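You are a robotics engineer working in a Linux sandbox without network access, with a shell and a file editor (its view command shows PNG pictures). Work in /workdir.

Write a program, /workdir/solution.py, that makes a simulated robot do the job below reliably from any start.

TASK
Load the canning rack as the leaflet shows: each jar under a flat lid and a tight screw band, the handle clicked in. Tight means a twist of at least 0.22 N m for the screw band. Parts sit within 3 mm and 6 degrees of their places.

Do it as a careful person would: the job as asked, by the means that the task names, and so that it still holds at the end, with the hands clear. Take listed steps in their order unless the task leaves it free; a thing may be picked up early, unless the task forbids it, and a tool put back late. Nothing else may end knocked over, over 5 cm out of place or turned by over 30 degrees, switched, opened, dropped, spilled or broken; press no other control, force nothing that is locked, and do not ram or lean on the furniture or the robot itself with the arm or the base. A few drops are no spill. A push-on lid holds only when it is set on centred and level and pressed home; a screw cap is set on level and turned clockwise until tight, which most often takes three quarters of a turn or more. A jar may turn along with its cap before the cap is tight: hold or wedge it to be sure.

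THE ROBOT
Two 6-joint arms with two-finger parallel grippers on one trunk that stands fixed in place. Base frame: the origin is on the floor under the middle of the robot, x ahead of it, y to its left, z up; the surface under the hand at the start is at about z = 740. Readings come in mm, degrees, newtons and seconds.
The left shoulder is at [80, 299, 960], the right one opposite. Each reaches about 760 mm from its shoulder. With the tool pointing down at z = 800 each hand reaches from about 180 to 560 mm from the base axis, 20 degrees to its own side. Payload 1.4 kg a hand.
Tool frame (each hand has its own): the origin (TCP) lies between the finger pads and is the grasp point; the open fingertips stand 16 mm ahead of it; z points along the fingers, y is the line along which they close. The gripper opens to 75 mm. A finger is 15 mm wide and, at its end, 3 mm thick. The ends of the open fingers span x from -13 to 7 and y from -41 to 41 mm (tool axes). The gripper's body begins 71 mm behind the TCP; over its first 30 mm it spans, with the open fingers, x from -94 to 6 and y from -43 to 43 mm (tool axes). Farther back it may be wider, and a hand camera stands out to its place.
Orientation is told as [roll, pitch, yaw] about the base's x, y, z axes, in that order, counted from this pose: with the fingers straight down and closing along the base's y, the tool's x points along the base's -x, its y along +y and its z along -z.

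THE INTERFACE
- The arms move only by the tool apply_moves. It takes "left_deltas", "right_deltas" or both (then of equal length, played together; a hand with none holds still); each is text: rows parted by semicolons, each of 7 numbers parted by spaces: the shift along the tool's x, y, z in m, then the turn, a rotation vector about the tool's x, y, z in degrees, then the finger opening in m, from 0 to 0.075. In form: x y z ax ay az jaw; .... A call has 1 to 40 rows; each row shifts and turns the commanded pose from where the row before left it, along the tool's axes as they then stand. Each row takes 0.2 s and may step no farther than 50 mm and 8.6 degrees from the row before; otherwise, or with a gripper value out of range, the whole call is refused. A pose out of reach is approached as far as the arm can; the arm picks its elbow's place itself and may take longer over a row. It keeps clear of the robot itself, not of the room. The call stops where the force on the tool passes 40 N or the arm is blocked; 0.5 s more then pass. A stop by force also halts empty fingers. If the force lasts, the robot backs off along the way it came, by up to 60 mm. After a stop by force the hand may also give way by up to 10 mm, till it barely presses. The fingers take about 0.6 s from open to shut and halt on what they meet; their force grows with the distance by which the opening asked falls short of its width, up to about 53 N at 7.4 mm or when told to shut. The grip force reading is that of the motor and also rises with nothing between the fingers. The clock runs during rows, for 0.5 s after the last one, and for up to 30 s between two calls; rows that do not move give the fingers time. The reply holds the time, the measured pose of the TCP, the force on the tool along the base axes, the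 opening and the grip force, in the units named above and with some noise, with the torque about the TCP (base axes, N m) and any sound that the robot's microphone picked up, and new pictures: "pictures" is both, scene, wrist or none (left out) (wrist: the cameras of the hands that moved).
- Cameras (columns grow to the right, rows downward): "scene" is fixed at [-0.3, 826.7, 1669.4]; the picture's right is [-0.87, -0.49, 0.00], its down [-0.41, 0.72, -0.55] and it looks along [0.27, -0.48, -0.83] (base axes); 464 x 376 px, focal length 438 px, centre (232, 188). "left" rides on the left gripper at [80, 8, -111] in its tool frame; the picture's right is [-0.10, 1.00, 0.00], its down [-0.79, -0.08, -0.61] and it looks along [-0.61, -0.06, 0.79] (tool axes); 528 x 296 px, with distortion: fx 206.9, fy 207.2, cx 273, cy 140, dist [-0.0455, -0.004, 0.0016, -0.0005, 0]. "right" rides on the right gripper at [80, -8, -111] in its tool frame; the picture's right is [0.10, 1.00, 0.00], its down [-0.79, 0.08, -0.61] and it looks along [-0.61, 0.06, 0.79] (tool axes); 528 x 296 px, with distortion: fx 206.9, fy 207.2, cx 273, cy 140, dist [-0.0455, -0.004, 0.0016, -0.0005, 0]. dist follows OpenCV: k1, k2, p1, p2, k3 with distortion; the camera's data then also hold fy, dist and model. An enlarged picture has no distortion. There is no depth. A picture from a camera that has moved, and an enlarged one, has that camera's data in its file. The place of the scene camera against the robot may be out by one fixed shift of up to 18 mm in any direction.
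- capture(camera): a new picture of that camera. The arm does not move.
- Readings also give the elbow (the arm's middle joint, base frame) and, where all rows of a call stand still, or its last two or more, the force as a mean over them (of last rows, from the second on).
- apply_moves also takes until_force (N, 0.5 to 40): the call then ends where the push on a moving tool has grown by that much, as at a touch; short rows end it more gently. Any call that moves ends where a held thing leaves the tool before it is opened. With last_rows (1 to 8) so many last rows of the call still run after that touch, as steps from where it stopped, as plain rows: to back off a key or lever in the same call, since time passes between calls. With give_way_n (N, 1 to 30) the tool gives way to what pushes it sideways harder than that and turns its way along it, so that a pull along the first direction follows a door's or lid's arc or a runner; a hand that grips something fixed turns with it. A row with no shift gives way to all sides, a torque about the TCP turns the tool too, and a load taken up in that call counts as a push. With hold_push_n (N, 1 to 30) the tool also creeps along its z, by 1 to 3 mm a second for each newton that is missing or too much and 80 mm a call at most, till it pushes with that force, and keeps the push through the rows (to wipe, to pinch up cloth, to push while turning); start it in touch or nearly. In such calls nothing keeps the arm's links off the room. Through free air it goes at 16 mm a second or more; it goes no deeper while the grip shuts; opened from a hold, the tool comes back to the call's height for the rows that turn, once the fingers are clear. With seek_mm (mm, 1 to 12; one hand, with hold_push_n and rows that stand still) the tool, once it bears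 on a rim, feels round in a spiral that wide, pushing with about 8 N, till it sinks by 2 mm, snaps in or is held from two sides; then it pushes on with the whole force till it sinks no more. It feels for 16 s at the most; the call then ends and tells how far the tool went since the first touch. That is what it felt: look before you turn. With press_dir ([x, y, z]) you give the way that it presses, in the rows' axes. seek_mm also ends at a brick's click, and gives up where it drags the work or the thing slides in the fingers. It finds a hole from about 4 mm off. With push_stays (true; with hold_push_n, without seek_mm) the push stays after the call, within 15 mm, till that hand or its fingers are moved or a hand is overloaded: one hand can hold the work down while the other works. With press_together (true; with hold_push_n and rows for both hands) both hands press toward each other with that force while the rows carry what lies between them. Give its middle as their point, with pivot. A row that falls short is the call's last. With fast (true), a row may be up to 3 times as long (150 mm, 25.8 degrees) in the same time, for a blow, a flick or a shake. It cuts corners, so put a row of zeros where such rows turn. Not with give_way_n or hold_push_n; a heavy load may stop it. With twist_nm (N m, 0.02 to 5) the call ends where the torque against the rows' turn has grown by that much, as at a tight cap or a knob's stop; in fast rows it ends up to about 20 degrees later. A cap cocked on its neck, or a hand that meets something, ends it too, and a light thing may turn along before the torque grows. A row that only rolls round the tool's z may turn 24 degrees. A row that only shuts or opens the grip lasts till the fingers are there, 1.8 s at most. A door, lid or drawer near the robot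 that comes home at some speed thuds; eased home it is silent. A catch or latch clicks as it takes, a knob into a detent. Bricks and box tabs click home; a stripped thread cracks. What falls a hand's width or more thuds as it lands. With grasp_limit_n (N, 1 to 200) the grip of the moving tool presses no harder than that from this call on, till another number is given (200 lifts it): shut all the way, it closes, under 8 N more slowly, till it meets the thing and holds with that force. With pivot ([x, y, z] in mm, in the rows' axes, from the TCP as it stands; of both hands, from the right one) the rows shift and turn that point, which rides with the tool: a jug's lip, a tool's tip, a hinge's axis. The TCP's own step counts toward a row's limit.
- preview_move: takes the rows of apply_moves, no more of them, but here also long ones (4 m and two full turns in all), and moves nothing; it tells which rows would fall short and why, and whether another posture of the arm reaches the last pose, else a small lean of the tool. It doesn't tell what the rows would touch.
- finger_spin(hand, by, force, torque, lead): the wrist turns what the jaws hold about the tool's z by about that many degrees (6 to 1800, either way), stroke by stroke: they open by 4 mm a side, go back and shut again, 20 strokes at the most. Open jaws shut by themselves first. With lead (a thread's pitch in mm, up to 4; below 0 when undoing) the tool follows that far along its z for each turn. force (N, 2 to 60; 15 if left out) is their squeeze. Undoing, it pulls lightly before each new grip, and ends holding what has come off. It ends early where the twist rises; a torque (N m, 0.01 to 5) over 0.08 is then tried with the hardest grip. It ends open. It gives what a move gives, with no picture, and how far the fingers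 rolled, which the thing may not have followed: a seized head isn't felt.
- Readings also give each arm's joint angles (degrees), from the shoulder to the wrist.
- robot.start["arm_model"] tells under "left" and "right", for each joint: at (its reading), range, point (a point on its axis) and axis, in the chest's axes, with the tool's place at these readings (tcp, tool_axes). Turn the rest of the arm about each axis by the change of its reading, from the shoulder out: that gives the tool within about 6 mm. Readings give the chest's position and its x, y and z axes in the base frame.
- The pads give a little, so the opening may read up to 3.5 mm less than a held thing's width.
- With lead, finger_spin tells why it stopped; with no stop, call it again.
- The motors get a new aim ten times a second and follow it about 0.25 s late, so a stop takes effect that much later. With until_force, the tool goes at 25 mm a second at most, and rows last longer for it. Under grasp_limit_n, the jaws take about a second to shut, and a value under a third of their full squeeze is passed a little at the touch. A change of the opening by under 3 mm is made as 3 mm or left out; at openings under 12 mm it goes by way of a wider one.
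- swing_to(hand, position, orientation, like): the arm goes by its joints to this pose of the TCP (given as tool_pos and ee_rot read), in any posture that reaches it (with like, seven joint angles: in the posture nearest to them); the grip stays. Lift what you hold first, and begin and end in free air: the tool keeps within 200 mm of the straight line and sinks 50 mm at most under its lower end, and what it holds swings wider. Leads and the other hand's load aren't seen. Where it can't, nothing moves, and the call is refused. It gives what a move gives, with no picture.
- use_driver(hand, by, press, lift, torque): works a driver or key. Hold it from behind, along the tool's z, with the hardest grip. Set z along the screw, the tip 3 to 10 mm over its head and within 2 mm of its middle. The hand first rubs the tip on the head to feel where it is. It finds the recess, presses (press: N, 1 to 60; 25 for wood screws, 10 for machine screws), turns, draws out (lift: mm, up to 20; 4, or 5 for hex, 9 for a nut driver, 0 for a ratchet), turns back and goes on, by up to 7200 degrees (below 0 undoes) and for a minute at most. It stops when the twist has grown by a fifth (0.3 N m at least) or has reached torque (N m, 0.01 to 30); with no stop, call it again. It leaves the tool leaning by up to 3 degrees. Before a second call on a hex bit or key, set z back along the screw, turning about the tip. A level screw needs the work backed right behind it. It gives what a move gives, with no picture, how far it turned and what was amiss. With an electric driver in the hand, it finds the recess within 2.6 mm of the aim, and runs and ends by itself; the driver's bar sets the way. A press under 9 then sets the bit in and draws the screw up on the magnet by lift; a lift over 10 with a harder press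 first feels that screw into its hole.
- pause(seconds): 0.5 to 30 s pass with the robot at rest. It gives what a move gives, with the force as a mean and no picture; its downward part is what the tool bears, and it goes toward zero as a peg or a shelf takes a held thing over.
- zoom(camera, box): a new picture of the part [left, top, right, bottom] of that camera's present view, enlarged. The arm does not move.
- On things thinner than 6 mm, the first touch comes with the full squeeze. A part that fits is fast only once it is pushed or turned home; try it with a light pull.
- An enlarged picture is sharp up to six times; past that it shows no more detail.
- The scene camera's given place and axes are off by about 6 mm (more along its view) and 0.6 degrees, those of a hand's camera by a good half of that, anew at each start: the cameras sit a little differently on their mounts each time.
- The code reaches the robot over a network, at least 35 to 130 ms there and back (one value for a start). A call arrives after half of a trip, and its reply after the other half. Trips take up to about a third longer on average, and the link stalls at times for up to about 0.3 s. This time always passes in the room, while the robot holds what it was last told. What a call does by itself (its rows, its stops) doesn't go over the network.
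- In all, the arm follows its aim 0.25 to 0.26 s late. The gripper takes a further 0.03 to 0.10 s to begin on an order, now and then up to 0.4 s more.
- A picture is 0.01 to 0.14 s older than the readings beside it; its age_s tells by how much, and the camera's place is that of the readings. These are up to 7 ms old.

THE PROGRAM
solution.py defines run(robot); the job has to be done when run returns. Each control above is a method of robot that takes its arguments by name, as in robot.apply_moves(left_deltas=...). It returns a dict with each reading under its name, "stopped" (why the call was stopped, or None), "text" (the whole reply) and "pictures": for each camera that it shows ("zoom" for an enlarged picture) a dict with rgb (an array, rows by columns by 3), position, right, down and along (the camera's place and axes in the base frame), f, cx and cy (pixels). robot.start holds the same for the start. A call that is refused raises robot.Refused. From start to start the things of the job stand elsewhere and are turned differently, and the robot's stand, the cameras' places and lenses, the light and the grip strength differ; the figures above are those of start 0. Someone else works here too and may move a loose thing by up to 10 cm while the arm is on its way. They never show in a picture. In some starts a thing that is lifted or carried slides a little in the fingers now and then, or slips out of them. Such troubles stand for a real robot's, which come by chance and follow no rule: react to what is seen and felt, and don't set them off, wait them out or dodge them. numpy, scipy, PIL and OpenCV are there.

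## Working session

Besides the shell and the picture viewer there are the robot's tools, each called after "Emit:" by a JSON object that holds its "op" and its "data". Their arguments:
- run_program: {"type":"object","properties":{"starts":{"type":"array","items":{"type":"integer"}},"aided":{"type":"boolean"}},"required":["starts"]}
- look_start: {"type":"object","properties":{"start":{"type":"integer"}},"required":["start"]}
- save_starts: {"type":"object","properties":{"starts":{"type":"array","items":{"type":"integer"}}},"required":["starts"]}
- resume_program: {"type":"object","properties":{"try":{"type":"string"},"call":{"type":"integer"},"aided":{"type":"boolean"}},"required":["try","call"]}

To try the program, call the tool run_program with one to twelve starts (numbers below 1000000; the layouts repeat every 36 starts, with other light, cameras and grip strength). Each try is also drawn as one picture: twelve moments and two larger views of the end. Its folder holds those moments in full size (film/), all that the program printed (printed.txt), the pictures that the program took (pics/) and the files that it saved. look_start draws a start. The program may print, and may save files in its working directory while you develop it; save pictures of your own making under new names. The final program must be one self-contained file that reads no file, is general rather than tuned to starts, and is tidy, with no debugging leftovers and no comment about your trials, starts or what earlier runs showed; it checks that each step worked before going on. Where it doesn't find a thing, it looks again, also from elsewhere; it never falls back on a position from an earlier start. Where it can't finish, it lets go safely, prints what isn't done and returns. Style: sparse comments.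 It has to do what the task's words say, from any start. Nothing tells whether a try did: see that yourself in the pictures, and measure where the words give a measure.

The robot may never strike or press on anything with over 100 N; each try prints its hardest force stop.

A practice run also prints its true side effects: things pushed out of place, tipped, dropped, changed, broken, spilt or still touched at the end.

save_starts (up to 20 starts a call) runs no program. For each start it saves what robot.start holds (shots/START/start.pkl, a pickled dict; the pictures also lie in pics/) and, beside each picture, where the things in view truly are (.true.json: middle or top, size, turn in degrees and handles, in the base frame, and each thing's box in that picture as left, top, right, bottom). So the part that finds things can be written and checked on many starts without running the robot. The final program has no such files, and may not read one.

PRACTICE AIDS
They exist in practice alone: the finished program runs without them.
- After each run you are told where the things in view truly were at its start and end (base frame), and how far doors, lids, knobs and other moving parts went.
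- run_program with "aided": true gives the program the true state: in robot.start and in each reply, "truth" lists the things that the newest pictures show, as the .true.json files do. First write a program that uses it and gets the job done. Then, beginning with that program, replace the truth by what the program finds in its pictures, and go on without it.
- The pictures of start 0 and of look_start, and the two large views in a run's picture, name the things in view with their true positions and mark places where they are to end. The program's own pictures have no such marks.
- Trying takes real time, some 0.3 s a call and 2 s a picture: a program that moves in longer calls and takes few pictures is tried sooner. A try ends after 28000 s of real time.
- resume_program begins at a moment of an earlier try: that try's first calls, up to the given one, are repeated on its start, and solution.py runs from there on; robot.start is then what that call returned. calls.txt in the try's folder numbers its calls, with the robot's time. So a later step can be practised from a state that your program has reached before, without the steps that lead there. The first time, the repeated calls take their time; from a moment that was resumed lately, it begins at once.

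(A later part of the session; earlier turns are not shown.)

Emit:
{"op": "run_program", "data": {"starts": [69,70,71,88,101,89,48,75,40,42,90,102]}}

```text
start 69: the program ran to its end; ended at 1241 s after 877 calls; force stops 0; side effects: none; picture: runs/035_start69/film.png
truly, at the start (base frame, mm): canning rack middle [433.0, 284.0, 759.0], turned -177.0 degrees; filled jelly jar middle [365.0, 681.0, 787.0], turned -5.0 degrees; flat jar lid middle [367.0, 78.0, 770.0], turned 178.0 degrees; filled jelly jar middle [397.0, 593.0, 787.0], turned -103.0 degrees; flat jar lid middle [364.0, -12.0, 770.0], turned 178.0 degrees; filled jelly jar middle [361.0, 507.0, 787.0], turned -126.0 degrees; flat jar lid middle [362.0, -102.0, 770.0], turned 178.0 degrees; filled jelly jar middle [543.0, 733.0, 787.0], turned -98.0 degrees; flat jar lid middle [451.0, 75.0, 770.0], turned 178.0 degrees; filled jelly jar middle [494.0, 590.0, 787.0], turned -93.0 degrees; flat jar lid middle [448.0, -15.0, 770.0], turned 178.0 degrees; filled jelly jar middle [474.0, 508.0, 787.0], turned 67.0 degrees; flat jar lid middle [446.0, -105.0, 770.0], turned 178.0 degrees; screw band middle [495.0, 26.0, 757.0], turned 99.0 degrees; screw band middle [362.0, 26.0, 757.0], turned 100.0 degrees; screw band middle [506.0, -74.0, 757.0], turned -40.0 degrees
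truly, at the end (base frame, mm): canning rack middle [433.0, 283.0, 759.0], turned -177.0 degrees; filled jelly jar middle [480.0, 214.0, 784.0], turned 45.0 degrees; flat jar lid middle [349.0, 278.0, 821.0], turned -120.0 degrees; filled jelly jar middle [388.0, 354.0, 784.0], turned -135.0 degrees; flat jar lid middle [387.0, 355.0, 821.0], turned -96.0 degrees; filled jelly jar middle [349.0, 277.0, 784.0], turned -179.0 degrees; flat jar lid middle [480.0, 214.0, 821.0], turned -32.0 degrees; filled jelly jar middle [471.0, 361.0, 784.0], turned -2.0 degrees; flat jar lid middle [394.0, 207.0, 821.0], turned -50.0 degrees; filled jelly jar middle [518.0, 287.0, 784.0], turned -11.0 degrees; flat jar lid middle [471.0, 362.0, 821.0], turned -50.0 degrees; filled jelly jar middle [394.0, 207.0, 784.0], turned 142.0 degrees; flat jar lid middle [518.0, 287.0, 821.0], turned -19.0 degrees; screw band middle [480.0, 214.0, 818.0], turned -138.0 degrees; screw band middle [471.0, 361.0, 818.0], turned -73.0 degrees; screw band middle [518.0, 287.0, 818.0], turned 108.0 degrees
Not done, as the fingers do not get round the band. Still left: 2 bands to screw tight, the handle to click in.

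start 70: the program ran to its end; ended at 1374 s after 1019 calls; force stops 0; side effects: none; picture: runs/035_start70/film.png
truly, at the start (base frame, mm): canning rack middle [421.0, 159.0, 759.0], turned -90.0 degrees; filled jelly jar middle [310.0, 544.0, 787.0], turned 66.0 degrees; flat jar lid middle [318.0, -70.0, 770.0], turned 180.0 degrees; filled jelly jar middle [409.0, 492.0, 787.0], turned -39.0 degrees; flat jar lid middle [318.0, -160.0, 770.0], turned 180.0 degrees; filled jelly jar middle [340.0, 360.0, 787.0], turned -80.0 degrees; flat jar lid middle [318.0, -250.0, 770.0], turned 180.0 degrees; filled jelly jar middle [500.0, 582.0, 787.0], turned -92.0 degrees; flat jar lid middle [402.0, -70.0, 770.0], turned 180.0 degrees; filled jelly jar middle [504.0, 464.0, 787.0], turned -28.0 degrees; flat jar lid middle [402.0, -160.0, 770.0], turned 180.0 degrees; filled jelly jar middle [482.0, 339.0, 787.0], turned -17.0 degrees; flat jar lid middle [402.0, -250.0, 770.0], turned 180.0 degrees; screw band middle [497.0, -18.0, 757.0], turned -177.0 degrees; screw band middle [362.0, -248.0, 757.0], turned 47.0 degrees; screw band middle [478.0, -149.0, 757.0], turned -173.0 degrees
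truly, at the end (base frame, mm): canning rack middle [421.0, 160.0, 759.0], turned -90.0 degrees; filled jelly jar middle [348.0, 118.0, 784.0], turned 107.0 degrees; flat jar lid middle [419.0, 245.0, 821.0], turned -12.0 degrees; filled jelly jar middle [418.0, 245.0, 784.0], turned 44.0 degrees; flat jar lid middle [495.0, 201.0, 821.0], turned -37.0 degrees; filled jelly jar middle [348.0, 202.0, 784.0], turned 12.0 degrees; flat jar lid middle [348.0, 203.0, 821.0], turned -11.0 degrees; filled jelly jar middle [496.0, 117.0, 784.0], turned -20.0 degrees; flat jar lid middle [422.0, 77.0, 821.0], turned -50.0 degrees; filled jelly jar middle [495.0, 201.0, 784.0], turned 35.0 degrees; flat jar lid middle [496.0, 117.0, 821.0], turned -23.0 degrees; filled jelly jar middle [422.0, 76.0, 784.0], turned 121.0 degrees; flat jar lid middle [348.0, 118.0, 821.0], turned -7.0 degrees; screw band middle [348.0, 118.0, 818.0], turned -105.0 degrees; screw band middle [496.0, 117.0, 818.0], turned 174.0 degrees; screw band middle [495.0, 201.0, 818.0], turned -50.0 degrees

start 71: the program ran to its end; ended at 775 s after 617 calls; force stops 0; side effects: none; picture: runs/035_start71/film.png
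truly, at the start (base frame, mm): canning rack middle [518.0, 177.0, 759.0], turned -94.0 degrees; filled jelly jar middle [379.0, 628.0, 787.0], turned 125.0 degrees; flat jar lid middle [368.0, -20.0, 770.0], turned 180.0 degrees; filled jelly jar middle [383.0, 531.0, 787.0], turned -77.0 degrees; flat jar lid middle [368.0, -110.0, 770.0], turned 180.0 degrees; filled jelly jar middle [406.0, 412.0, 787.0], turned -83.0 degrees; flat jar lid middle [368.0, -200.0, 770.0], turned -180.0 degrees; filled jelly jar middle [570.0, 695.0, 768.0], turned 3.0 degrees; flat jar lid middle [452.0, -20.0, 770.0], turned 180.0 degrees; filled jelly jar middle [539.0, 498.0, 787.0], turned -120.0 degrees; flat jar lid middle [452.0, -110.0, 770.0], turned 180.0 degrees; filled jelly jar middle [536.0, 394.0, 787.0], turned -106.0 degrees; flat jar lid middle [452.0, -200.0, 770.0], turned 180.0 degrees; screw band middle [329.0, -22.0, 757.0], turned 26.0 degrees; screw band middle [509.0, -124.0, 757.0], turned 150.0 degrees; screw band middle [322.0, -197.0, 755.0], turned 149.0 degrees
truly, at the end (base frame, mm): canning rack middle [517.0, 177.0, 759.0], turned -94.0 degrees; filled jelly jar middle [509.0, 92.0, 784.0], turned 59.0 degrees; flat jar lid middle [436.0, 132.0, 823.0], turned 179.0 degrees; filled jelly jar middle [525.0, 263.0, 784.0], turned -118.0 degrees; flat jar lid middle [509.0, 92.0, 821.0], turned -150.0 degrees; filled jelly jar middle [439.0, 139.0, 784.0], turned -124.0 degrees; flat jar lid middle [563.0, 119.0, 852.0], turned 130.0 degrees; filled jelly jar middle [447.0, 227.0, 784.0], turned -102.0 degrees; flat jar lid middle [526.0, 263.0, 821.0], turned -145.0 degrees; filled jelly jar middle [563.0, 119.0, 815.0], turned 147.0 degrees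; flat jar lid middle [595.0, 217.0, 821.0], turned -155.0 degrees; filled jelly jar middle [595.0, 216.0, 784.0], turned -122.0 degrees; flat jar lid middle [442.0, 233.0, 823.0], turned -176.0 degrees; screw band middle [326.0, -22.0, 756.0], turned 27.0 degrees; screw band middle [563.0, 119.0, 850.0], turned 164.0 degrees; screw band middle [322.0, -197.0, 755.0], turned 149.0 degrees
Not done, as the band does not show on its jar. Still left: 1 lids to set on, 6 bands to screw tight, the handle to click in.

start 88: the program ran to its end; ended at 1550 s after 1169 calls; force stops 0; side effects: none; picture: runs/035_start88/film.png
truly, at the start (base frame, mm): canning rack middle [515.0, 195.0, 759.0], turned -90.0 degrees; filled jelly jar middle [365.0, 681.0, 768.0], turned -6.0 degrees; flat jar lid middle [368.0, -20.0, 770.0], turned 180.0 degrees; filled jelly jar middle [348.0, 552.0, 787.0], turned 73.0 degrees; flat jar lid middle [368.0, -110.0, 770.0], turned 180.0 degrees; filled jelly jar middle [386.0, 395.0, 787.0], turned -167.0 degrees; flat jar lid middle [368.0, -200.0, 770.0], turned 180.0 degrees; filled jelly jar middle [505.0, 613.0, 787.0], turned 159.0 degrees; flat jar lid middle [452.0, -20.0, 770.0], turned 180.0 degrees; filled jelly jar middle [481.0, 483.0, 787.0], turned 17.0 degrees; flat jar lid middle [452.0, -110.0, 770.0], turned 180.0 degrees; filled jelly jar middle [476.0, 393.0, 787.0], turned 67.0 degrees; flat jar lid middle [452.0, -200.0, 770.0], turned 180.0 degrees; screw band middle [540.0, -86.0, 757.0], turned -3.0 degrees; screw band middle [448.0, -154.0, 757.0], turned 60.0 degrees; screw band middle [456.0, 22.0, 757.0], turned 151.0 degrees
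truly, at the end (base frame, mm): canning rack middle [515.0, 195.0, 759.0], turned -90.0 degrees; filled jelly jar middle [442.0, 237.0, 784.0], turned 172.0 degrees; flat jar lid middle [440.0, 154.0, 821.0], turned -41.0 degrees; filled jelly jar middle [513.0, 281.0, 784.0], turned 140.0 degrees; flat jar lid middle [516.0, 112.0, 821.0], turned -39.0 degrees; filled jelly jar middle [440.0, 154.0, 784.0], turned -90.0 degrees; flat jar lid middle [590.0, 150.0, 821.0], turned 28.0 degrees; filled jelly jar middle [590.0, 151.0, 784.0], turned -82.0 degrees; flat jar lid middle [513.0, 280.0, 821.0], turned -2.0 degrees; filled jelly jar middle [588.0, 239.0, 784.0], turned 154.0 degrees; flat jar lid middle [588.0, 239.0, 821.0], turned 48.0 degrees; filled jelly jar middle [516.0, 111.0, 784.0], turned 164.0 degrees; flat jar lid middle [443.0, 238.0, 821.0], turned -175.0 degrees; screw band middle [590.0, 151.0, 818.0], turned -175.0 degrees; screw band middle [502.0, 238.0, 774.0], turned 1.0 degrees; screw band middle [588.0, 239.0, 818.0], turned -7.0 degrees
Not done, as a band is out of reach. Still left: 1 bands to screw tight, the handle to click in.

start 101: the program ran to its end; ended at 1457 s after 1095 calls; force stops 0; side effects: none; picture: runs/035_start101/film.png
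truly, at the start (base frame, mm): canning rack middle [328.0, 250.0, 759.0], turned -87.0 degrees; filled jelly jar middle [272.0, 688.0, 787.0], turned -31.0 degrees; flat jar lid middle [200.0, 25.0, 770.0], turned -178.0 degrees; filled jelly jar middle [242.0, 586.0, 787.0], turned 85.0 degrees; flat jar lid middle [202.0, -65.0, 770.0], turned -178.0 degrees; filled jelly jar middle [189.0, 447.0, 787.0], turned 139.0 degrees; flat jar lid middle [205.0, -155.0, 770.0], turned -178.0 degrees; filled jelly jar middle [410.0, 639.0, 787.0], turned -100.0 degrees; flat jar lid middle [283.0, 27.0, 770.0], turned -178.0 degrees; filled jelly jar middle [340.0, 550.0, 787.0], turned 20.0 degrees; flat jar lid middle [286.0, -63.0, 770.0], turned -178.0 degrees; filled jelly jar middle [319.0, 457.0, 787.0], turned 81.0 degrees; flat jar lid middle [289.0, -153.0, 770.0], turned -178.0 degrees; screw band middle [365.0, -71.0, 757.0], turned 113.0 degrees; screw band middle [248.0, -157.0, 757.0], turned -26.0 degrees; screw band middle [373.0, -150.0, 757.0], turned -178.0 degrees
truly, at the end (base frame, mm): canning rack middle [328.0, 250.0, 759.0], turned -87.0 degrees; filled jelly jar middle [322.0, 336.0, 784.0], turned 145.0 degrees; flat jar lid middle [252.0, 288.0, 821.0], turned -172.0 degrees; filled jelly jar middle [253.0, 288.0, 784.0], turned 102.0 degrees; flat jar lid middle [257.0, 205.0, 821.0], turned -95.0 degrees; filled jelly jar middle [404.0, 213.0, 784.0], turned -44.0 degrees; filled jelly jar middle [334.0, 167.0, 784.0], turned 43.0 degrees; filled jelly jar middle [256.0, 205.0, 784.0], turned 140.0 degrees; flat jar lid middle [322.0, 337.0, 821.0], turned 2.0 degrees; screw band middle [256.0, 205.0, 818.0], turned 30.0 degrees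; screw band middle [247.0, -22.0, 757.0], turned 169.0 degrees; screw band middle [322.0, 336.0, 818.0], turned -125.0 degrees; screw band middle [404.0, 213.0, 818.0], turned 58.0 degrees; rack handle middle [460.0, 460.0, 832.0], turned 180.0 degrees; green jar cloth middle [275.0, -312.0, 755.0], its own corners [[251.0, -298.0, 741.0], [250.0, -406.0, 771.0], [328.0, -398.0, 741.0], [355.0, -251.0, 741.0]], 40% lying open; jar board middle [345.0, 550.0, 757.0], turned -90.0 degrees
Not done, as the steps do not hold. Still left: 1 bands to screw tight, the handle to click in.

start 89: the program ran to its end; ended at 1048 s after 706 calls; force stops 0; side effects: none; picture: runs/035_start89/film.png
truly, at the start (base frame, mm): canning rack middle [385.0, 292.0, 759.0], turned -78.0 degrees; filled jelly jar middle [290.0, 690.0, 787.0], turned 180.0 degrees; flat jar lid middle [244.0, 80.0, 770.0], turned 180.0 degrees; filled jelly jar middle [290.0, 600.0, 787.0], turned -130.0 degrees; flat jar lid middle [244.0, -10.0, 770.0], turned 180.0 degrees; filled jelly jar middle [298.0, 491.0, 787.0], turned 119.0 degrees; flat jar lid middle [244.0, -100.0, 770.0], turned 180.0 degrees; filled jelly jar middle [377.0, 723.0, 787.0], turned 174.0 degrees; flat jar lid middle [328.0, 80.0, 770.0], turned 180.0 degrees; filled jelly jar middle [451.0, 577.0, 787.0], turned -21.0 degrees; flat jar lid middle [328.0, -10.0, 770.0], turned 180.0 degrees; filled jelly jar middle [410.0, 486.0, 787.0], turned 73.0 degrees; flat jar lid middle [328.0, -100.0, 770.0], turned 180.0 degrees; screw band middle [403.0, 100.0, 757.0], turned -9.0 degrees; screw band middle [375.0, -94.0, 757.0], turned 129.0 degrees; screw band middle [255.0, -54.0, 757.0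], turned -2.0 degrees
truly, at the end (base frame, mm): canning rack middle [385.0, 292.0, 759.0], turned -79.0 degrees; filled jelly jar middle [403.0, 209.0, 784.0], turned -128.0 degrees; flat jar lid middle [322.0, 236.0, 821.0], turned -27.0 degrees; filled jelly jar middle [322.0, 237.0, 784.0], turned -74.0 degrees; flat jar lid middle [403.0, 209.0, 821.0], turned -25.0 degrees; filled jelly jar middle [305.0, 317.0, 784.0], turned -159.0 degrees; flat jar lid middle [305.0, 317.0, 821.0], turned 7.0 degrees; filled jelly jar middle [467.0, 263.0, 784.0], turned -143.0 degrees; flat jar lid middle [368.0, 377.0, 821.0], turned -13.0 degrees; filled jelly jar middle [450.0, 346.0, 784.0], turned 60.0 degrees; flat jar lid middle [450.0, 347.0, 821.0], turned -14.0 degrees; filled jelly jar middle [368.0, 377.0, 784.0], turned 175.0 degrees; flat jar lid middle [467.0, 263.0, 821.0], turned -71.0 degrees; screw band middle [305.0, 317.0, 818.0], turned 135.0 degrees; screw band middle [368.0, 377.0, 818.0], turned -75.0 degrees; screw band middle [322.0, 237.0, 818.0], turned 173.0 degrees

start 48: the program ran to its end; ended at 1134 s after 785 calls; force stops 0; side effects: none; picture: runs/035_start48/film.png
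truly, at the start (base frame, mm): canning rack middle [470.0, 189.0, 759.0], turned -168.0 degrees; filled jelly jar middle [394.0, 623.0, 787.0], turned -178.0 degrees; flat jar lid middle [368.0, -20.0, 770.0], turned 180.0 degrees; filled jelly jar middle [393.0, 499.0, 787.0], turned -127.0 degrees; flat jar lid middle [368.0, -110.0, 770.0], turned 180.0 degrees; filled jelly jar middle [398.0, 410.0, 787.0], turned -77.0 degrees; flat jar lid middle [368.0, -200.0, 770.0], turned 180.0 degrees; filled jelly jar middle [487.0, 595.0, 787.0], turned -27.0 degrees; flat jar lid middle [452.0, -20.0, 770.0], turned 180.0 degrees; filled jelly jar middle [520.0, 507.0, 787.0], turned 93.0 degrees; flat jar lid middle [452.0, -110.0, 770.0], turned 180.0 degrees; filled jelly jar middle [498.0, 416.0, 787.0], turned 73.0 degrees; flat jar lid middle [452.0, -200.0, 770.0], turned 180.0 degrees; screw band middle [509.0, -7.0, 757.0], turned 106.0 degrees; screw band middle [612.0, -3.0, 757.0], turned 76.0 degrees; screw band middle [517.0, -169.0, 757.0], turned 175.0 degrees
truly, at the end (base frame, mm): canning rack middle [468.0, 190.0, 759.0], turned -168.0 degrees; filled jelly jar middle [495.0, 272.0, 784.0], turned -106.0 degrees; flat jar lid middle [413.0, 255.0, 821.0], turned -35.0 degrees; filled jelly jar middle [412.0, 254.0, 784.0], turned -58.0 degrees; flat jar lid middle [495.0, 272.0, 821.0], turned -13.0 degrees; filled jelly jar middle [384.0, 174.0, 784.0], turned 1.0 degrees; flat jar lid middle [552.0, 208.0, 821.0], turned -22.0 degrees; filled jelly jar middle [552.0, 208.0, 784.0], turned 40.0 degrees; flat jar lid middle [442.0, 110.0, 821.0], turned -84.0 degrees; filled jelly jar middle [526.0, 125.0, 784.0], turned 175.0 degrees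; flat jar lid middle [526.0, 125.0, 821.0], turned -29.0 degrees; filled jelly jar middle [442.0, 110.0, 784.0], turned 134.0 degrees; flat jar lid middle [385.0, 174.0, 821.0], turned -11.0 degrees; screw band middle [495.0, 272.0, 818.0], turned -127.0 degrees; screw band middle [526.0, 125.0, 818.0], turned -172.0 degrees; screw band middle [552.0, 208.0, 818.0], turned -73.0 degrees

start 75: the program ran to its end; ended at 1111 s after 776 calls; force stops 0; side effects: none; picture: runs/035_start75/film.png
truly, at the start (base frame, mm): canning rack middle [413.0, 254.0, 759.0], turned 89.0 degrees; filled jelly jar middle [242.0, 687.0, 787.0], turned -59.0 degrees; flat jar lid middle [218.0, 30.0, 770.0], turned 180.0 degrees; filled jelly jar middle [230.0, 567.0, 787.0], turned -16.0 degrees; flat jar lid middle [218.0, -60.0, 770.0], turned 180.0 degrees; filled jelly jar middle [306.0, 448.0, 787.0], turned 4.0 degrees; flat jar lid middle [218.0, -150.0, 770.0], turned 180.0 degrees; filled jelly jar middle [458.0, 651.0, 787.0], turned 84.0 degrees; flat jar lid middle [302.0, 30.0, 770.0], turned 180.0 degrees; filled jelly jar middle [360.0, 552.0, 787.0], turned 17.0 degrees; flat jar lid middle [302.0, -60.0, 770.0], turned 180.0 degrees; filled jelly jar middle [392.0, 461.0, 787.0], turned 175.0 degrees; flat jar lid middle [302.0, -150.0, 770.0], turned 180.0 degrees; screw band middle [350.0, 27.0, 757.0], turned 80.0 degrees; screw band middle [386.0, -60.0, 757.0], turned 180.0 degrees; screw band middle [403.0, -137.0, 757.0], turned -2.0 degrees
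truly, at the end (base frame, mm): canning rack middle [412.0, 254.0, 759.0], turned 89.0 degrees; filled jelly jar middle [485.0, 295.0, 784.0], turned -6.0 degrees; flat jar lid middle [414.0, 340.0, 821.0], turned -53.0 degrees; filled jelly jar middle [337.0, 215.0, 784.0], turned 27.0 degrees; flat jar lid middle [341.0, 296.0, 821.0], turned -77.0 degrees; filled jelly jar middle [341.0, 296.0, 784.0], turned 87.0 degrees; flat jar lid middle [337.0, 215.0, 821.0], turned -80.0 degrees; filled jelly jar middle [484.0, 208.0, 784.0], turned 133.0 degrees; flat jar lid middle [409.0, 170.0, 821.0], turned -74.0 degrees; filled jelly jar middle [410.0, 170.0, 784.0], turned 82.0 degrees; flat jar lid middle [484.0, 295.0, 821.0], turned -5.0 degrees; filled jelly jar middle [413.0, 340.0, 784.0], turned -126.0 degrees; flat jar lid middle [484.0, 209.0, 821.0], turned -27.0 degrees; screw band middle [341.0, 296.0, 818.0], turned -134.0 degrees; screw band middle [337.0, 215.0, 818.0], turned -35.0 degrees; screw band middle [410.0, 170.0, 818.0], turned 134.0 degrees

start 40: the program ran to its end; ended at 1327 s after 899 calls; force stops 0; side effects: none; picture: runs/035_start40/film.png
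truly, at the start (base frame, mm): canning rack middle [415.0, 196.0, 759.0], turned -81.0 degrees; filled jelly jar middle [315.0, 696.0, 767.0], turned 4.0 degrees; flat jar lid middle [318.0, -20.0, 770.0], turned 180.0 degrees; filled jelly jar middle [349.0, 505.0, 787.0], turned -129.0 degrees; flat jar lid middle [318.0, -110.0, 770.0], turned 180.0 degrees; filled jelly jar middle [349.0, 396.0, 787.0], turned 150.0 degrees; flat jar lid middle [318.0, -200.0, 770.0], turned 180.0 degrees; filled jelly jar middle [481.0, 610.0, 787.0], turned -18.0 degrees; flat jar lid middle [402.0, -20.0, 770.0], turned 180.0 degrees; filled jelly jar middle [449.0, 506.0, 787.0], turned 21.0 degrees; flat jar lid middle [402.0, -110.0, 770.0], turned 180.0 degrees; filled jelly jar middle [450.0, 416.0, 787.0], turned 71.0 degrees; flat jar lid middle [402.0, -200.0, 770.0], turned 180.0 degrees; screw band middle [490.0, -2.0, 757.0], turned -53.0 degrees; screw band middle [456.0, -94.0, 757.0], turned 103.0 degrees; screw band middle [471.0, -205.0, 757.0], turned -7.0 degrees
truly, at the end (base frame, mm): canning rack middle [415.0, 196.0, 759.0], turned -81.0 degrees; filled jelly jar middle [335.0, 227.0, 784.0], turned -101.0 degrees; flat jar lid middle [335.0, 228.0, 821.0], turned -49.0 degrees; filled jelly jar middle [400.0, 281.0, 784.0], turned -61.0 degrees; flat jar lid middle [400.0, 281.0, 821.0], turned -20.0 degrees; filled jelly jar middle [350.0, 143.0, 784.0], turned -153.0 degrees; flat jar lid middle [481.0, 251.0, 821.0], turned -19.0 degrees; filled jelly jar middle [496.0, 166.0, 784.0], turned 38.0 degrees; flat jar lid middle [350.0, 143.0, 821.0], turned -66.0 degrees; filled jelly jar middle [481.0, 251.0, 784.0], turned 92.0 degrees;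 flat jar lid middle [429.0, 113.0, 821.0], turned -77.0 degrees; filled jelly jar middle [429.0, 113.0, 784.0], turned 137.0 degrees; flat jar lid middle [496.0, 167.0, 821.0], turned -29.0 degrees; screw band middle [400.0, 281.0, 818.0], turned 63.0 degrees; screw band middle [429.0, 113.0, 818.0], turned -151.0 degrees; screw band middle [481.0, 251.0, 818.0], turned 119.0 degrees

start 42: the program ran to its end; ended at 1198 s after 838 calls; force stops 0; side effects: none; picture: runs/035_start42/film.png
truly, at the start (base frame, mm): canning rack middle [476.0, 185.0, 759.0], turned -98.0 degrees; filled jelly jar middle [298.0, 604.0, 787.0], turned -38.0 degrees; flat jar lid middle [318.0, -20.0, 770.0], turned 180.0 degrees; filled jelly jar middle [331.0, 497.0, 787.0], turned -132.0 degrees; flat jar lid middle [318.0, -110.0, 770.0], turned 180.0 degrees; filled jelly jar middle [300.0, 394.0, 787.0], turned 84.0 degrees; flat jar lid middle [318.0, -200.0, 770.0], turned 180.0 degrees; filled jelly jar middle [471.0, 621.0, 787.0], turned -55.0 degrees; flat jar lid middle [402.0, -20.0, 770.0], turned 180.0 degrees; filled jelly jar middle [431.0, 493.0, 787.0], turned 18.0 degrees; flat jar lid middle [402.0, -110.0, 770.0], turned 180.0 degrees; filled jelly jar middle [427.0, 403.0, 787.0], turned 68.0 degrees; flat jar lid middle [402.0, -200.0, 770.0], turned 180.0 degrees; screw band middle [550.0, -11.0, 757.0], turned 14.0 degrees; screw band middle [443.0, -114.0, 757.0], turned -59.0 degrees; screw band middle [486.0, -200.0, 757.0], turned 180.0 degrees
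truly, at the end (base frame, mm): canning rack middle [476.0, 185.0, 759.0], turned -98.0 degrees; filled jelly jar middle [464.0, 103.0, 784.0], turned 5.0 degrees; flat jar lid middle [396.0, 155.0, 821.0], turned -38.0 degrees; filled jelly jar middle [396.0, 156.0, 784.0], turned -75.0 degrees; flat jar lid middle [464.0, 103.0, 821.0], turned -38.0 degrees; flat jar lid middle [409.0, 239.0, 821.0], turned -30.0 degrees; filled jelly jar middle [543.0, 132.0, 784.0], turned -49.0 degrees; flat jar lid middle [488.0, 271.0, 821.0], turned -40.0 degrees; filled jelly jar middle [556.0, 218.0, 784.0], turned 20.0 degrees; flat jar lid middle [556.0, 218.0, 821.0], turned -51.0 degrees; filled jelly jar middle [488.0, 271.0, 784.0], turned 169.0 degrees; flat jar lid middle [543.0, 132.0, 821.0], turned -77.0 degrees; screw band middle [464.0, 103.0, 818.0], turned 106.0 degrees; screw band middle [488.0, 271.0, 818.0], turned 79.0 degrees; screw band middle [543.0, 132.0, 818.0], turned -62.0 degrees; screw band middle [409.0, 239.0, 818.0], turned 151.0 degrees

start 90: the program ran to its end; ended at 1295 s after 917 calls; force stops 0; side effects: none; picture: runs/035_start90/film.png
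truly, at the start (base frame, mm): canning rack middle [532.0, 246.0, 759.0], turned 6.0 degrees; filled jelly jar middle [404.0, 686.0, 787.0], turned 166.0 degrees; flat jar lid middle [371.0, 41.0, 770.0], turned 177.0 degrees; filled jelly jar middle [356.0, 574.0, 787.0], turned -168.0 degrees; flat jar lid middle [367.0, -49.0, 770.0], turned 177.0 degrees; filled jelly jar middle [348.0, 448.0, 787.0], turned -138.0 degrees; flat jar lid middle [362.0, -139.0, 770.0], turned 177.0 degrees; filled jelly jar middle [557.0, 741.0, 768.0], turned 177.0 degrees; flat jar lid middle [454.0, 37.0, 770.0], turned 177.0 degrees; filled jelly jar middle [490.0, 550.0, 787.0], turned 20.0 degrees; flat jar lid middle [450.0, -52.0, 770.0], turned 177.0 degrees; filled jelly jar middle [536.0, 452.0, 787.0], turned -14.0 degrees; flat jar lid middle [446.0, -142.0, 770.0], turned 177.0 degrees; screw band middle [502.0, 65.0, 757.0], turned 0.0 degrees; screw band middle [529.0, -37.0, 757.0], turned -72.0 degrees; screw band middle [416.0, 34.0, 757.0], turned -109.0 degrees
truly, at the end (base frame, mm): canning rack middle [531.0, 246.0, 759.0], turned 6.0 degrees; filled jelly jar middle [617.0, 254.0, 784.0], turned -33.0 degrees; flat jar lid middle [447.0, 238.0, 821.0], turned -61.0 degrees; filled jelly jar middle [498.0, 169.0, 784.0], turned -117.0 degrees; flat jar lid middle [479.0, 313.0, 821.0], turned -24.0 degrees; filled jelly jar middle [479.0, 313.0, 784.0], turned -52.0 degrees; flat jar lid middle [582.0, 177.0, 821.0], turned 27.0 degrees; filled jelly jar middle [447.0, 238.0, 784.0], turned 22.0 degrees; flat jar lid middle [498.0, 169.0, 821.0], turned -83.0 degrees; filled jelly jar middle [564.0, 325.0, 784.0], turned 112.0 degrees; flat jar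 lid middle [564.0, 324.0, 821.0], turned -18.0 degrees; filled jelly jar middle [582.0, 177.0, 784.0], turned 134.0 degrees; flat jar lid middle [617.0, 254.0, 821.0], turned 80.0 degrees; screw band middle [564.0, 325.0, 818.0], turned 127.0 degrees; screw band middle [582.0, 177.0, 818.0], turned 106.0 degrees; screw band middle [498.0, 169.0, 818.0], turned -2.0 degrees

start 102: the program ran to its end; ended at 1537 s after 1061 calls; force stops 0; side effects: none; picture: runs/035_start102/film.png
truly, at the start (base frame, mm): canning rack middle [517.0, 160.0, 759.0], turned -7.0 degrees; filled jelly jar middle [365.0, 583.0, 787.0], turned -89.0 degrees; flat jar lid middle [368.0, -70.0, 770.0], turned 180.0 degrees; filled jelly jar middle [400.0, 459.0, 787.0], turned 138.0 degrees; flat jar lid middle [368.0, -160.0, 770.0], turned 180.0 degrees; filled jelly jar middle [408.0, 375.0, 787.0], turned -81.0 degrees; flat jar lid middle [368.0, -250.0, 770.0], turned 180.0 degrees; filled jelly jar middle [481.0, 590.0, 787.0], turned -165.0 degrees; flat jar lid middle [452.0, -70.0, 770.0], turned 180.0 degrees; filled jelly jar middle [512.0, 474.0, 787.0], turned -105.0 degrees; flat jar lid middle [452.0, -160.0, 770.0], turned 180.0 degrees; filled jelly jar middle [508.0, 374.0, 787.0], turned 69.0 degrees; flat jar lid middle [452.0, -250.0, 770.0], turned 180.0 degrees; screw band middle [536.0, -70.0, 757.0], turned 180.0 degrees; screw band middle [490.0, -159.0, 757.0], turned -68.0 degrees; screw band middle [369.0, -200.0, 757.0], turned 126.0 degrees
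truly, at the end (base frame, mm): canning rack middle [516.0, 160.0, 759.0], turned -6.0 degrees; filled jelly jar middle [467.0, 92.0, 784.0], turned -47.0 degrees; flat jar lid middle [467.0, 92.0, 821.0], turned -48.0 degrees; filled jelly jar middle [483.0, 240.0, 784.0], turned -143.0 degrees; flat jar lid middle [551.0, 83.0, 821.0], turned 67.0 degrees; filled jelly jar middle [432.0, 171.0, 784.0], turned 9.0 degrees; flat jar lid middle [432.0, 171.0, 821.0], turned -29.0 degrees; filled jelly jar middle [600.0, 149.0, 784.0], turned -43.0 degrees; flat jar lid middle [567.0, 230.0, 821.0], turned -48.0 degrees; filled jelly jar middle [551.0, 84.0, 784.0], turned 54.0 degrees; flat jar lid middle [599.0, 149.0, 821.0], turned 11.0 degrees; filled jelly jar middle [567.0, 230.0, 784.0], turned 147.0 degrees; flat jar lid middle [483.0, 240.0, 821.0], turned 4.0 degrees; screw band middle [600.0, 149.0, 818.0], turned 6.0 degrees; screw band middle [567.0, 230.0, 818.0], turned 26.0 degrees; screw band middle [551.0, 84.0, 818.0], turned -6.0 degrees
```

```bash
cd /workdir; for s in 69 70 71 88 101 89 48 75 40 42 90 102; do echo "== $s: $(grep -c TROUBLE runs/035_start$s/notes.txt) troubles, $(grep -c 'pinch' runs/035_start$s/notes.txt) pinches, $(grep -c ' hook ' runs/035_start$s/notes.txt) hooks, $(grep -c ' land ' runs/035_start$s/notes.txt) lands"; grep TROUBLE runs/035_start$s/notes.txt | cut -d' ' -f4- | cut -c1-70 | sort | uniq -c; done
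```

```text
== 69: 8 troubles, 0 pinches, 4 hooks, 0 lands
      8 the fingers do not get round the band
== 70: 5 troubles, 0 pinches, 6 hooks, 19 lands
      1 the fingers missed the band
      4 the handle does not go into its socket
== 71: 9 troubles, 5 pinches, 1 hooks, 0 lands
      3 the band does not show on its jar
      1 the fingers missed the band on its jar
      5 the lid does not show on its jar
== 88: 9 troubles, 1 pinches, 6 hooks, 0 lands
      6 a band is out of reach
      2 no band is to be seen
      1 the band does not show on its jar
== 101: 3 troubles, 8 pinches, 30 hooks, 0 lands
      1 the band does not go over its lid
      1 the band sits askew in the fingers
      1 the left arm stopped: stopped in row 1 (left hand): the held thing lef
== 89: 0 troubles, 0 pinches, 6 hooks, 2 lands
== 48: 0 troubles, 0 pinches, 6 hooks, 1 lands
== 75: 1 troubles, 3 pinches, 6 hooks, 2 lands
      1 the left arm stopped: stopped in row 5 (left hand): the held thing lef
== 40: 0 troubles, 0 pinches, 9 hooks, 3 lands
== 42: 0 troubles, 2 pinches, 8 hooks, 1 lands
== 90: 3 troubles, 0 pinches, 6 hooks, 2 lands
      3 the fingers missed the jar
== 102: 3 troubles, 1 pinches, 7 hooks, 3 lands
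      1 the fingers do not get round the lid
      1 the left arm stopped: stopped in row 4 (left hand): the held thing lef
      1 the left arm stopped: stopped in row 5 (left hand): the held thing lef
```

```bash
cd /workdir; grep -nE "TROUBLE|draw nearer|scan|pick .* band|put down band| at \[|width" runs/035_start69/notes.txt | cut -c1-220 | awk -F: '$1>330' | head -70
```

```text
367:562 826s scan ()
369:565 829s scan ((band [670.6 61.3 761.0] 0.33))
371:568 832s scan ((band [670.6 61.3 761.0] 0.33))
373:571 836s scan ((band [670.6 61.3 761.0] 0.33))
376:576 845s scan ((band [670.6 61.3 761.0] 0.33) (band [661.6 -29.6 761.0] 0.27))
378:579 848s scan ((band [661.6 -29.6 761.0] 0.27) (band [677.0 64.1 761.0] 0.40))
380:582 852s scan ((band [661.6 -29.6 761.0] 0.27) (band [677.0 64.1 761.0] 0.40))
386:590 864s draw nearer left [674.0 61.3 761.2]
395:609 901s draw nearer left [664.0 75.3 763.2]
401:622 917s draw nearer left [649.9 97.0 763.1]
407:635 938s draw nearer left [634.6 118.8 763.2]
413:648 957s pick left band [633.9 147.6 754.6] (35.14 15.17 38)
414:656 967s at [3.9 -2.0 7.8] 59.55
415:666 980s at [4.2 -2.6 7.3] 59.51
416:674 990s at [5.1 -2.0 7.3] 58.28
417:674 990s TROUBLE the fingers do not get round the band
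421:679 994s pick left band [633.4 147.5 754.7] (45.63 15.13 46)
422:688 1006s at [5.2 -2.0 7.9] 72.40
423:696 1016s at [4.9 -0.8 8.0] 72.91
424:704 1026s at [4.7 1.2 8.1] 73.61
425:704 1026s TROUBLE the fingers do not get round the band
429:709 1032s pick left band [633.8 148.0 754.9] (61.93 0.11 30)
430:716 1040s at [3.5 -1.7 6.9] 45.71
431:723 1049s at [4.2 -0.6 6.6] 46.07
432:730 1058s at [3.3 0.4 6.8] 46.94
433:730 1058s TROUBLE the fingers do not get round the band
437:735 1064s pick left band [633.6 147.7 754.8] (65.21 15.16 38)
438:743 1074s at [3.5 -2.7 7.7] 57.90
439:751 1084s at [4.6 -2.8 7.8] 58.18
440:759 1094s at [3.3 -2.3 7.7] 59.10
441:759 1094s TROUBLE the fingers do not get round the band
445:764 1099s pick left band [633.2 147.8 754.7] (74.77 15.13 46)
446:772 1109s at [4.9 -4.1 7.7] 72.78
447:780 1119s at [5.4 -1.6 7.2] 72.94
448:788 1129s at [4.7 -2.6 7.5] 72.98
449:788 1129s TROUBLE the fingers do not get round the band
453:793 1135s pick left band [633.9 148.5 754.4] (92.47 0.13 30)
454:801 1145s at [3.5 -2.0 7.3] 46.39
455:809 1156s at [3.6 -0.7 7.5] 46.85
456:817 1166s at [3.0 -1.3 7.3] 47.07
457:817 1166s TROUBLE the fingers do not get round the band
461:822 1170s pick left band [633.1 147.2 754.9] (95.19 15.21 38)
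462:829 1180s at [2.8 -2.6 7.3] 60.45
463:837 1190s at [3.1 -2.2 7.2] 60.18
464:844 1199s at [3.3 -1.2 7.9] 59.85
465:844 1199s TROUBLE the fingers do not get round the band
469:849 1203s pick left band [633.3 146.3 755.2] (104.57 15.08 46)
470:857 1213s at [4.4 -1.6 7.0] 73.11
471:865 1223s at [4.8 -0.1 7.3] 72.60
472:873 1233s at [4.6 -2.2 6.9] 72.73
473:873 1233s TROUBLE the fingers do not get round the band
```

```bash
cd /workdir/dev; cat pl.py | head -30; python3 pl.py 035_start69:69 3 1 2>/dev/null | tail -1; ls ../runs/035_start69/pics | tail -22 | tr '\n' ' '
```

```text
from tools import *
# pl.py run[:start] cols scale [from to] : wrist/zoom pictures of a log, labelled with call numbers
a=sys.argv[1].split(':'); L=loadlog((int(a[0]),int(a[1])) if len(a)>1 else int(a[0]))
sel=sys.argv[4:]
def want(n):
    if not sel: return True
    for s in sel:
        if '-' in s:
            x,y=s.split('-')
            if int(x)<=n<=int(y): return True
        elif int(s)==n: return True
ims=[]
for n,name,kw,r in L[1:]:
    for c,p in r['pictures'].items():
        if (c!='scene' or sel) and want(n):
            im=rgb(p)['rgb'].copy(); cv2.putText(im,str(n),(4,16),0,.55,(0,255,255),2); ims.append(im)
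show(ims[:30],int(sys.argv[2]),float(sys.argv[3]))
688_zoom.json 688_zoom.png 691_zoom.json 691_zoom.png 701_zoom.json 701_zoom.png 704_zoom.json 704_zoom.png 736_zoom.json 736_zoom.png 767_zoom.json 767_zoom.png 794_zoom.json 794_zoom.png 823_zoom.json 823_zoom.png 853_zoom.json 853_zoom.png 882_zoom.json 882_zoom.png 910_zoom.json 910_zoom.png 
```

View /workdir/runs/035_start69/film.png

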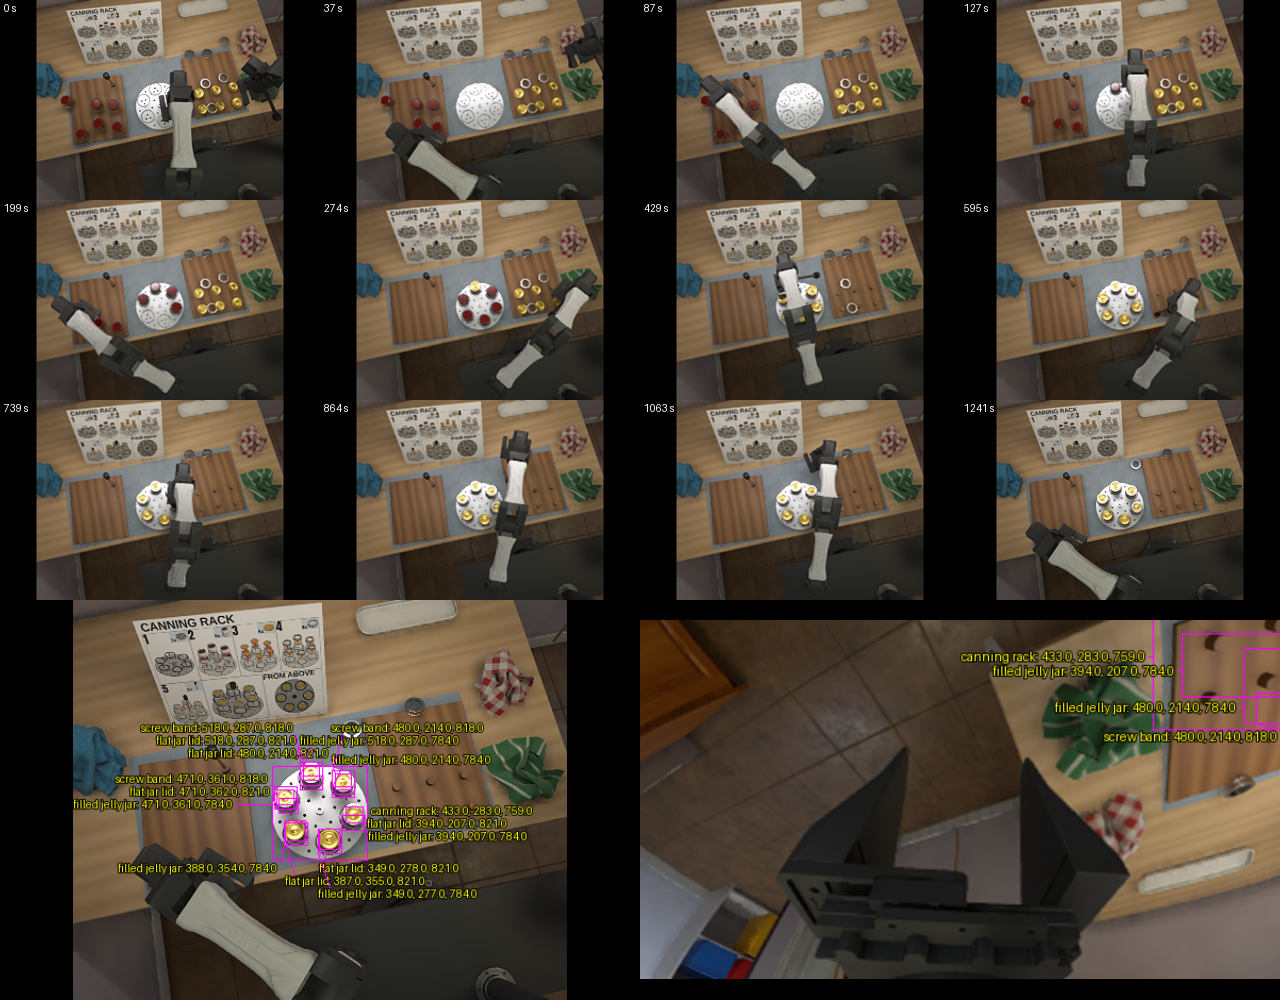

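```bash
cd /workdir; sed -n 381,413p runs/035_start69/notes.txt | grep -v travel | cut -c1-170; cd dev; python3 pl.py 35:69 4 0.7 584-650 | tail -1
```

```text
   identify band [673.9 61.7 761.4] [-3.1 -2.4 0.4] share 0.94/0.5 lean [-0.2 13.8 -1.0]
   identify band [674.0 61.3 761.2] [0.02 -0.47 -0.22] share 1.00/0.5 lean [0.1 13.7 0.9]
590 864s draw nearer left [674.0 61.3 761.2]
   identify band [666.0 74.9 761.3] [2.7 -7.9 0.1] share 0.53/0.5417045084767013 lean [-3.3 18.7 -0.9]
   identify band [663.7 75.6 763.3] [0.4 -7.1 2.2] share 0.93/0.5204693513491971 lean [-0.0 19.2 -1.3]
   identify band [664.0 75.3 763.2] [0.35 -0.38 -0.16] share 1.00/0.5 lean [0.4 19.1 1.3]
609 901s draw nearer left [664.0 75.3 763.2]
   identify band [649.6 97.1 763.1] [-2.8 0.8 -0.0] share 0.93/0.5 lean [-10.3 16.9 0.1]
   identify band [649.9 97.0 763.1] [0.30 -0.04 -0.03] share 0.99/0.5 lean [-10.3 16.9 0.1]
622 917s draw nearer left [649.9 97.0 763.1]
   identify band [634.3 119.0 762.4] [-2.6 1.9 -0.7] share 0.99/0.5 lean [-18.6 3.6 -0.5]
   identify band [634.6 118.8 763.2] [0.37 -0.21 0.81] share 0.93/0.5 lean [-18.4 4.1 1.9]
635 938s draw nearer left [634.6 118.8 763.2]
   identify band [633.6 148.2 755.0] [13.6 10.3 -8.3] share 0.99/0.68 lean [-0.34 -0.22 0.00]
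   identify band [633.9 147.6 754.6] [0.27 -0.52 -0.34] share 1.00/0.5 lean [-0.33 -0.30 0.00]
648 957s pick left band [633.9 147.6 754.6] (35.14 15.17 38)
```

View /workdir/dev/sheet.png

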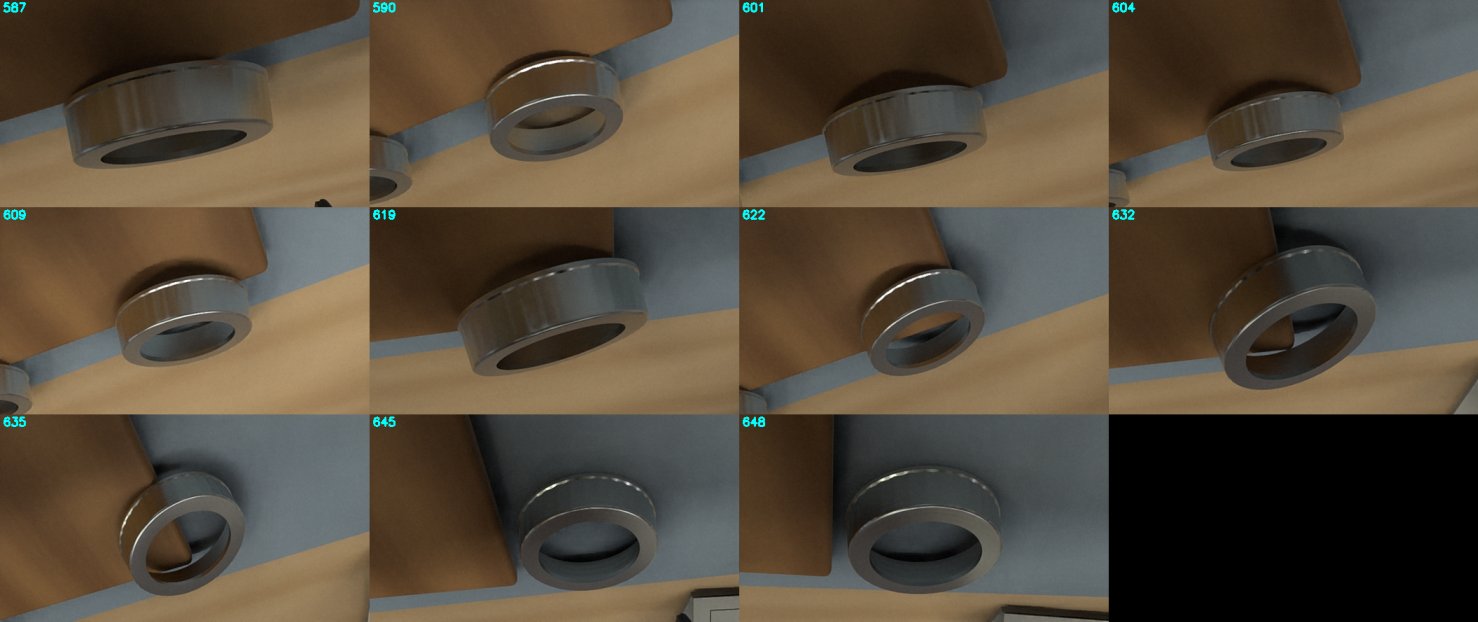

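```bash
cd /workdir; n=$(grep -n "pick .* band" runs/035_start71/notes.txt | head -1 | cut -d: -f1); sed -n "$n,\$p" runs/035_start71/notes.txt | grep -vE "travel" | cut -c1-190 | head -60
```

```text
418 531s pick left band [509.1 -126.7 762.6] (37.12 -42.99 46)
421 535s at [-0.01 0.51 0.56] 67.56
422 536s width 53.90
426 541s hold [-3.5 -0.0 9.4] [-3.6 -0.1 10.2] 0.81 [-0.21 0.13 0.00]
   identify lid [589.4 127.0 823.2] [-1.7 -2.8 -0.1] share 0.98/0.5 lean [-0.33 -0.37 0.00]
426 541s target lid [-1.7 -2.8 -0.1] 0.50 None
431 547s hook 0.00 45.92 [0.8 0.6 -3.5] 66.48
432 549s   drawn [-3.2 -0.1 -3.2]
433 550s   level [-4.5 1.4 -5.6]
434 550s hold [-3.2 -0.0 9.7] [-2.8 0.0 9.1] 0.97 [-0.7 -3.2 -0.0]
434 550s   depth 5.54 3.24 
436 552s strokes 44 115.00
   identify band [589.0 126.4 828.0] [3.7 -3.6 -2.8] share 0.91/0.5 lean [-0.13 -0.22 0.00]
439 555s band height 1.85 0.00
440 556s regrip [-1.02 -0.39 -1.50]
442 562s stroke [3.3 2.3 2.3] [0.07 0.08 0.07]
   identify band [590.6 125.6 827.4] [1.6 -0.8 1.0] share 0.93/0.5 lean [-0.25 -0.32 0.00]
447 568s band height 1.29 0.56
449 571s regrip [-0.22 0.21 -0.61]
451 576s stroke [1.5 3.9 1.9] [-0.08 -0.20 0.09]
   identify band [589.5 126.3 825.6] [-1.09 0.64 -0.25] share 0.88/0.5 lean [-0.26 -0.30 0.00]
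456 583s band height -0.49 2.34
460 587s regrip [-0.52 -0.29 -0.95]
462 592s stroke [3.7 2.4 2.5] [0.06 -0.20 0.07]
   identify band [588.8 126.8 824.2] [-0.62 0.59 0.08] share 0.87/0.5 lean [-0.23 -0.36 0.00]
467 599s band height -1.95 3.80
472 604s regrip [6.9 -0.4 12.4]
473 605s TROUBLE the fingers missed the band on its jar
475 612s == 5 (3 3 3 3 3 4)
475 612s strokes 44 115.00
   identify band [583.6 125.6 822.6] [-7.6 -4.1 -6.6] share 0.40/0.85 lean [-13.0 -1.4 0.2]
482 620s track 0 [0.00 0.00 0.00] 747.00
483 620s track 0 [0.00 0.00 0.00] 747.00
486 623s track 0 [0.00 0.00 0.00] 747.00
487 623s track 0 [0.00 0.00 0.00] 747.00
490 627s track 3 [0.69 -0.75 -0.20] 747.04
   identify band [566.6 131.9 855.8] [-24.5 2.2 26.7] share 0.98/0.68 lean [-0.22 -0.42 0.06]
   identify lid [591.9 122.1 832.9] [0.8 -7.6 9.5] share 1.00/0.5299893408817087 lean [0.61 1.36 0.00]
   identify jar [598.5 122.0 821.3] [7.3 -7.7 0.2] share 0.23/0.85 lean [0.00 -0.00 0.00]
   identify band [585.0 138.6 836.3] [-6.1 8.9 7.2] share 0.47/0.85 lean [8.0 2.2 0.3]
   identify lid [575.3 138.2 823.6] [-15.8 8.5 0.2] share 0.43/0.85 lean [-10.2 13.2 0.3]
   identify jar [585.7 139.4 819.6] [-5.5 9.7 -1.6] share 0.27/0.85 lean [-0.00 0.00 0.00]
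   identify band [591.1 129.7 829.1] [0.00 0.00 0.00] share 0.00/0.85 lean [0.00 0.00 0.00]
   identify lid [591.1 129.7 823.3] [0.00 0.00 0.00] share 0.00/0.85 lean [0.00 0.00 0.00]
   identify jar [578.3 122.2 823.2] [-12.8 -7.6 2.1] share 0.19/0.6600817260710564 lean [-0.00 -0.00 0.00]
499 639s review 5 4 (3)
499 639s TROUBLE the band does not show on its jar
501 642s == 5 (3 3 3 3 3 2)
   identify lid [588.5 121.8 841.0] [-2.7 -7.9 17.7] share 0.89/0.5416216760367366 lean [0.9 2.1 -0.0]
504 644s lid off [-2.7 -7.9 17.7] 2.29 None None
508 651s pinch -24.84 44 [0.11 0.86 0.22]
509 652s   width 50.30
   identify lid [579.1 118.3 830.6] [-12.0 -11.4 7.3] share 0.50/0.85 lean [3.4 8.7 0.2]
515 659s track 6 [0.37 -1.28 0.06] 745.31
   identify band [584.3 118.3 837.2] [-7.3 -10.2 9.9] share 0.40/0.85 lean [-11.6 10.5 0.7]
   identify lid [588.0 119.1 833.3] [-3.5 -9.4 11.8] share 0.33/0.5729181837012097 lean [-28.9 5.0 -0.7]
   identify jar [591.6 128.5 819.3] [0.00 0.00 0.00] share 0.00/0.5 lean [0.00 0.00 0.00]
   identify band [581.1 129.6 841.7] [-10.5 1.1 14.3] share 0.59/0.5812544886639655 lean [4.3 -1.8 -0.3]
   identify lid [593.0 132.5 836.1] [1.5 4.0 14.6] share 0.96/0.5 lean [-1.0 1.6 0.0]
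   identify jar [589.2 123.6 815.0] [-2.3 -4.9 -4.3] share 0.27/0.85 lean [0.00 -0.00 0.00]
```

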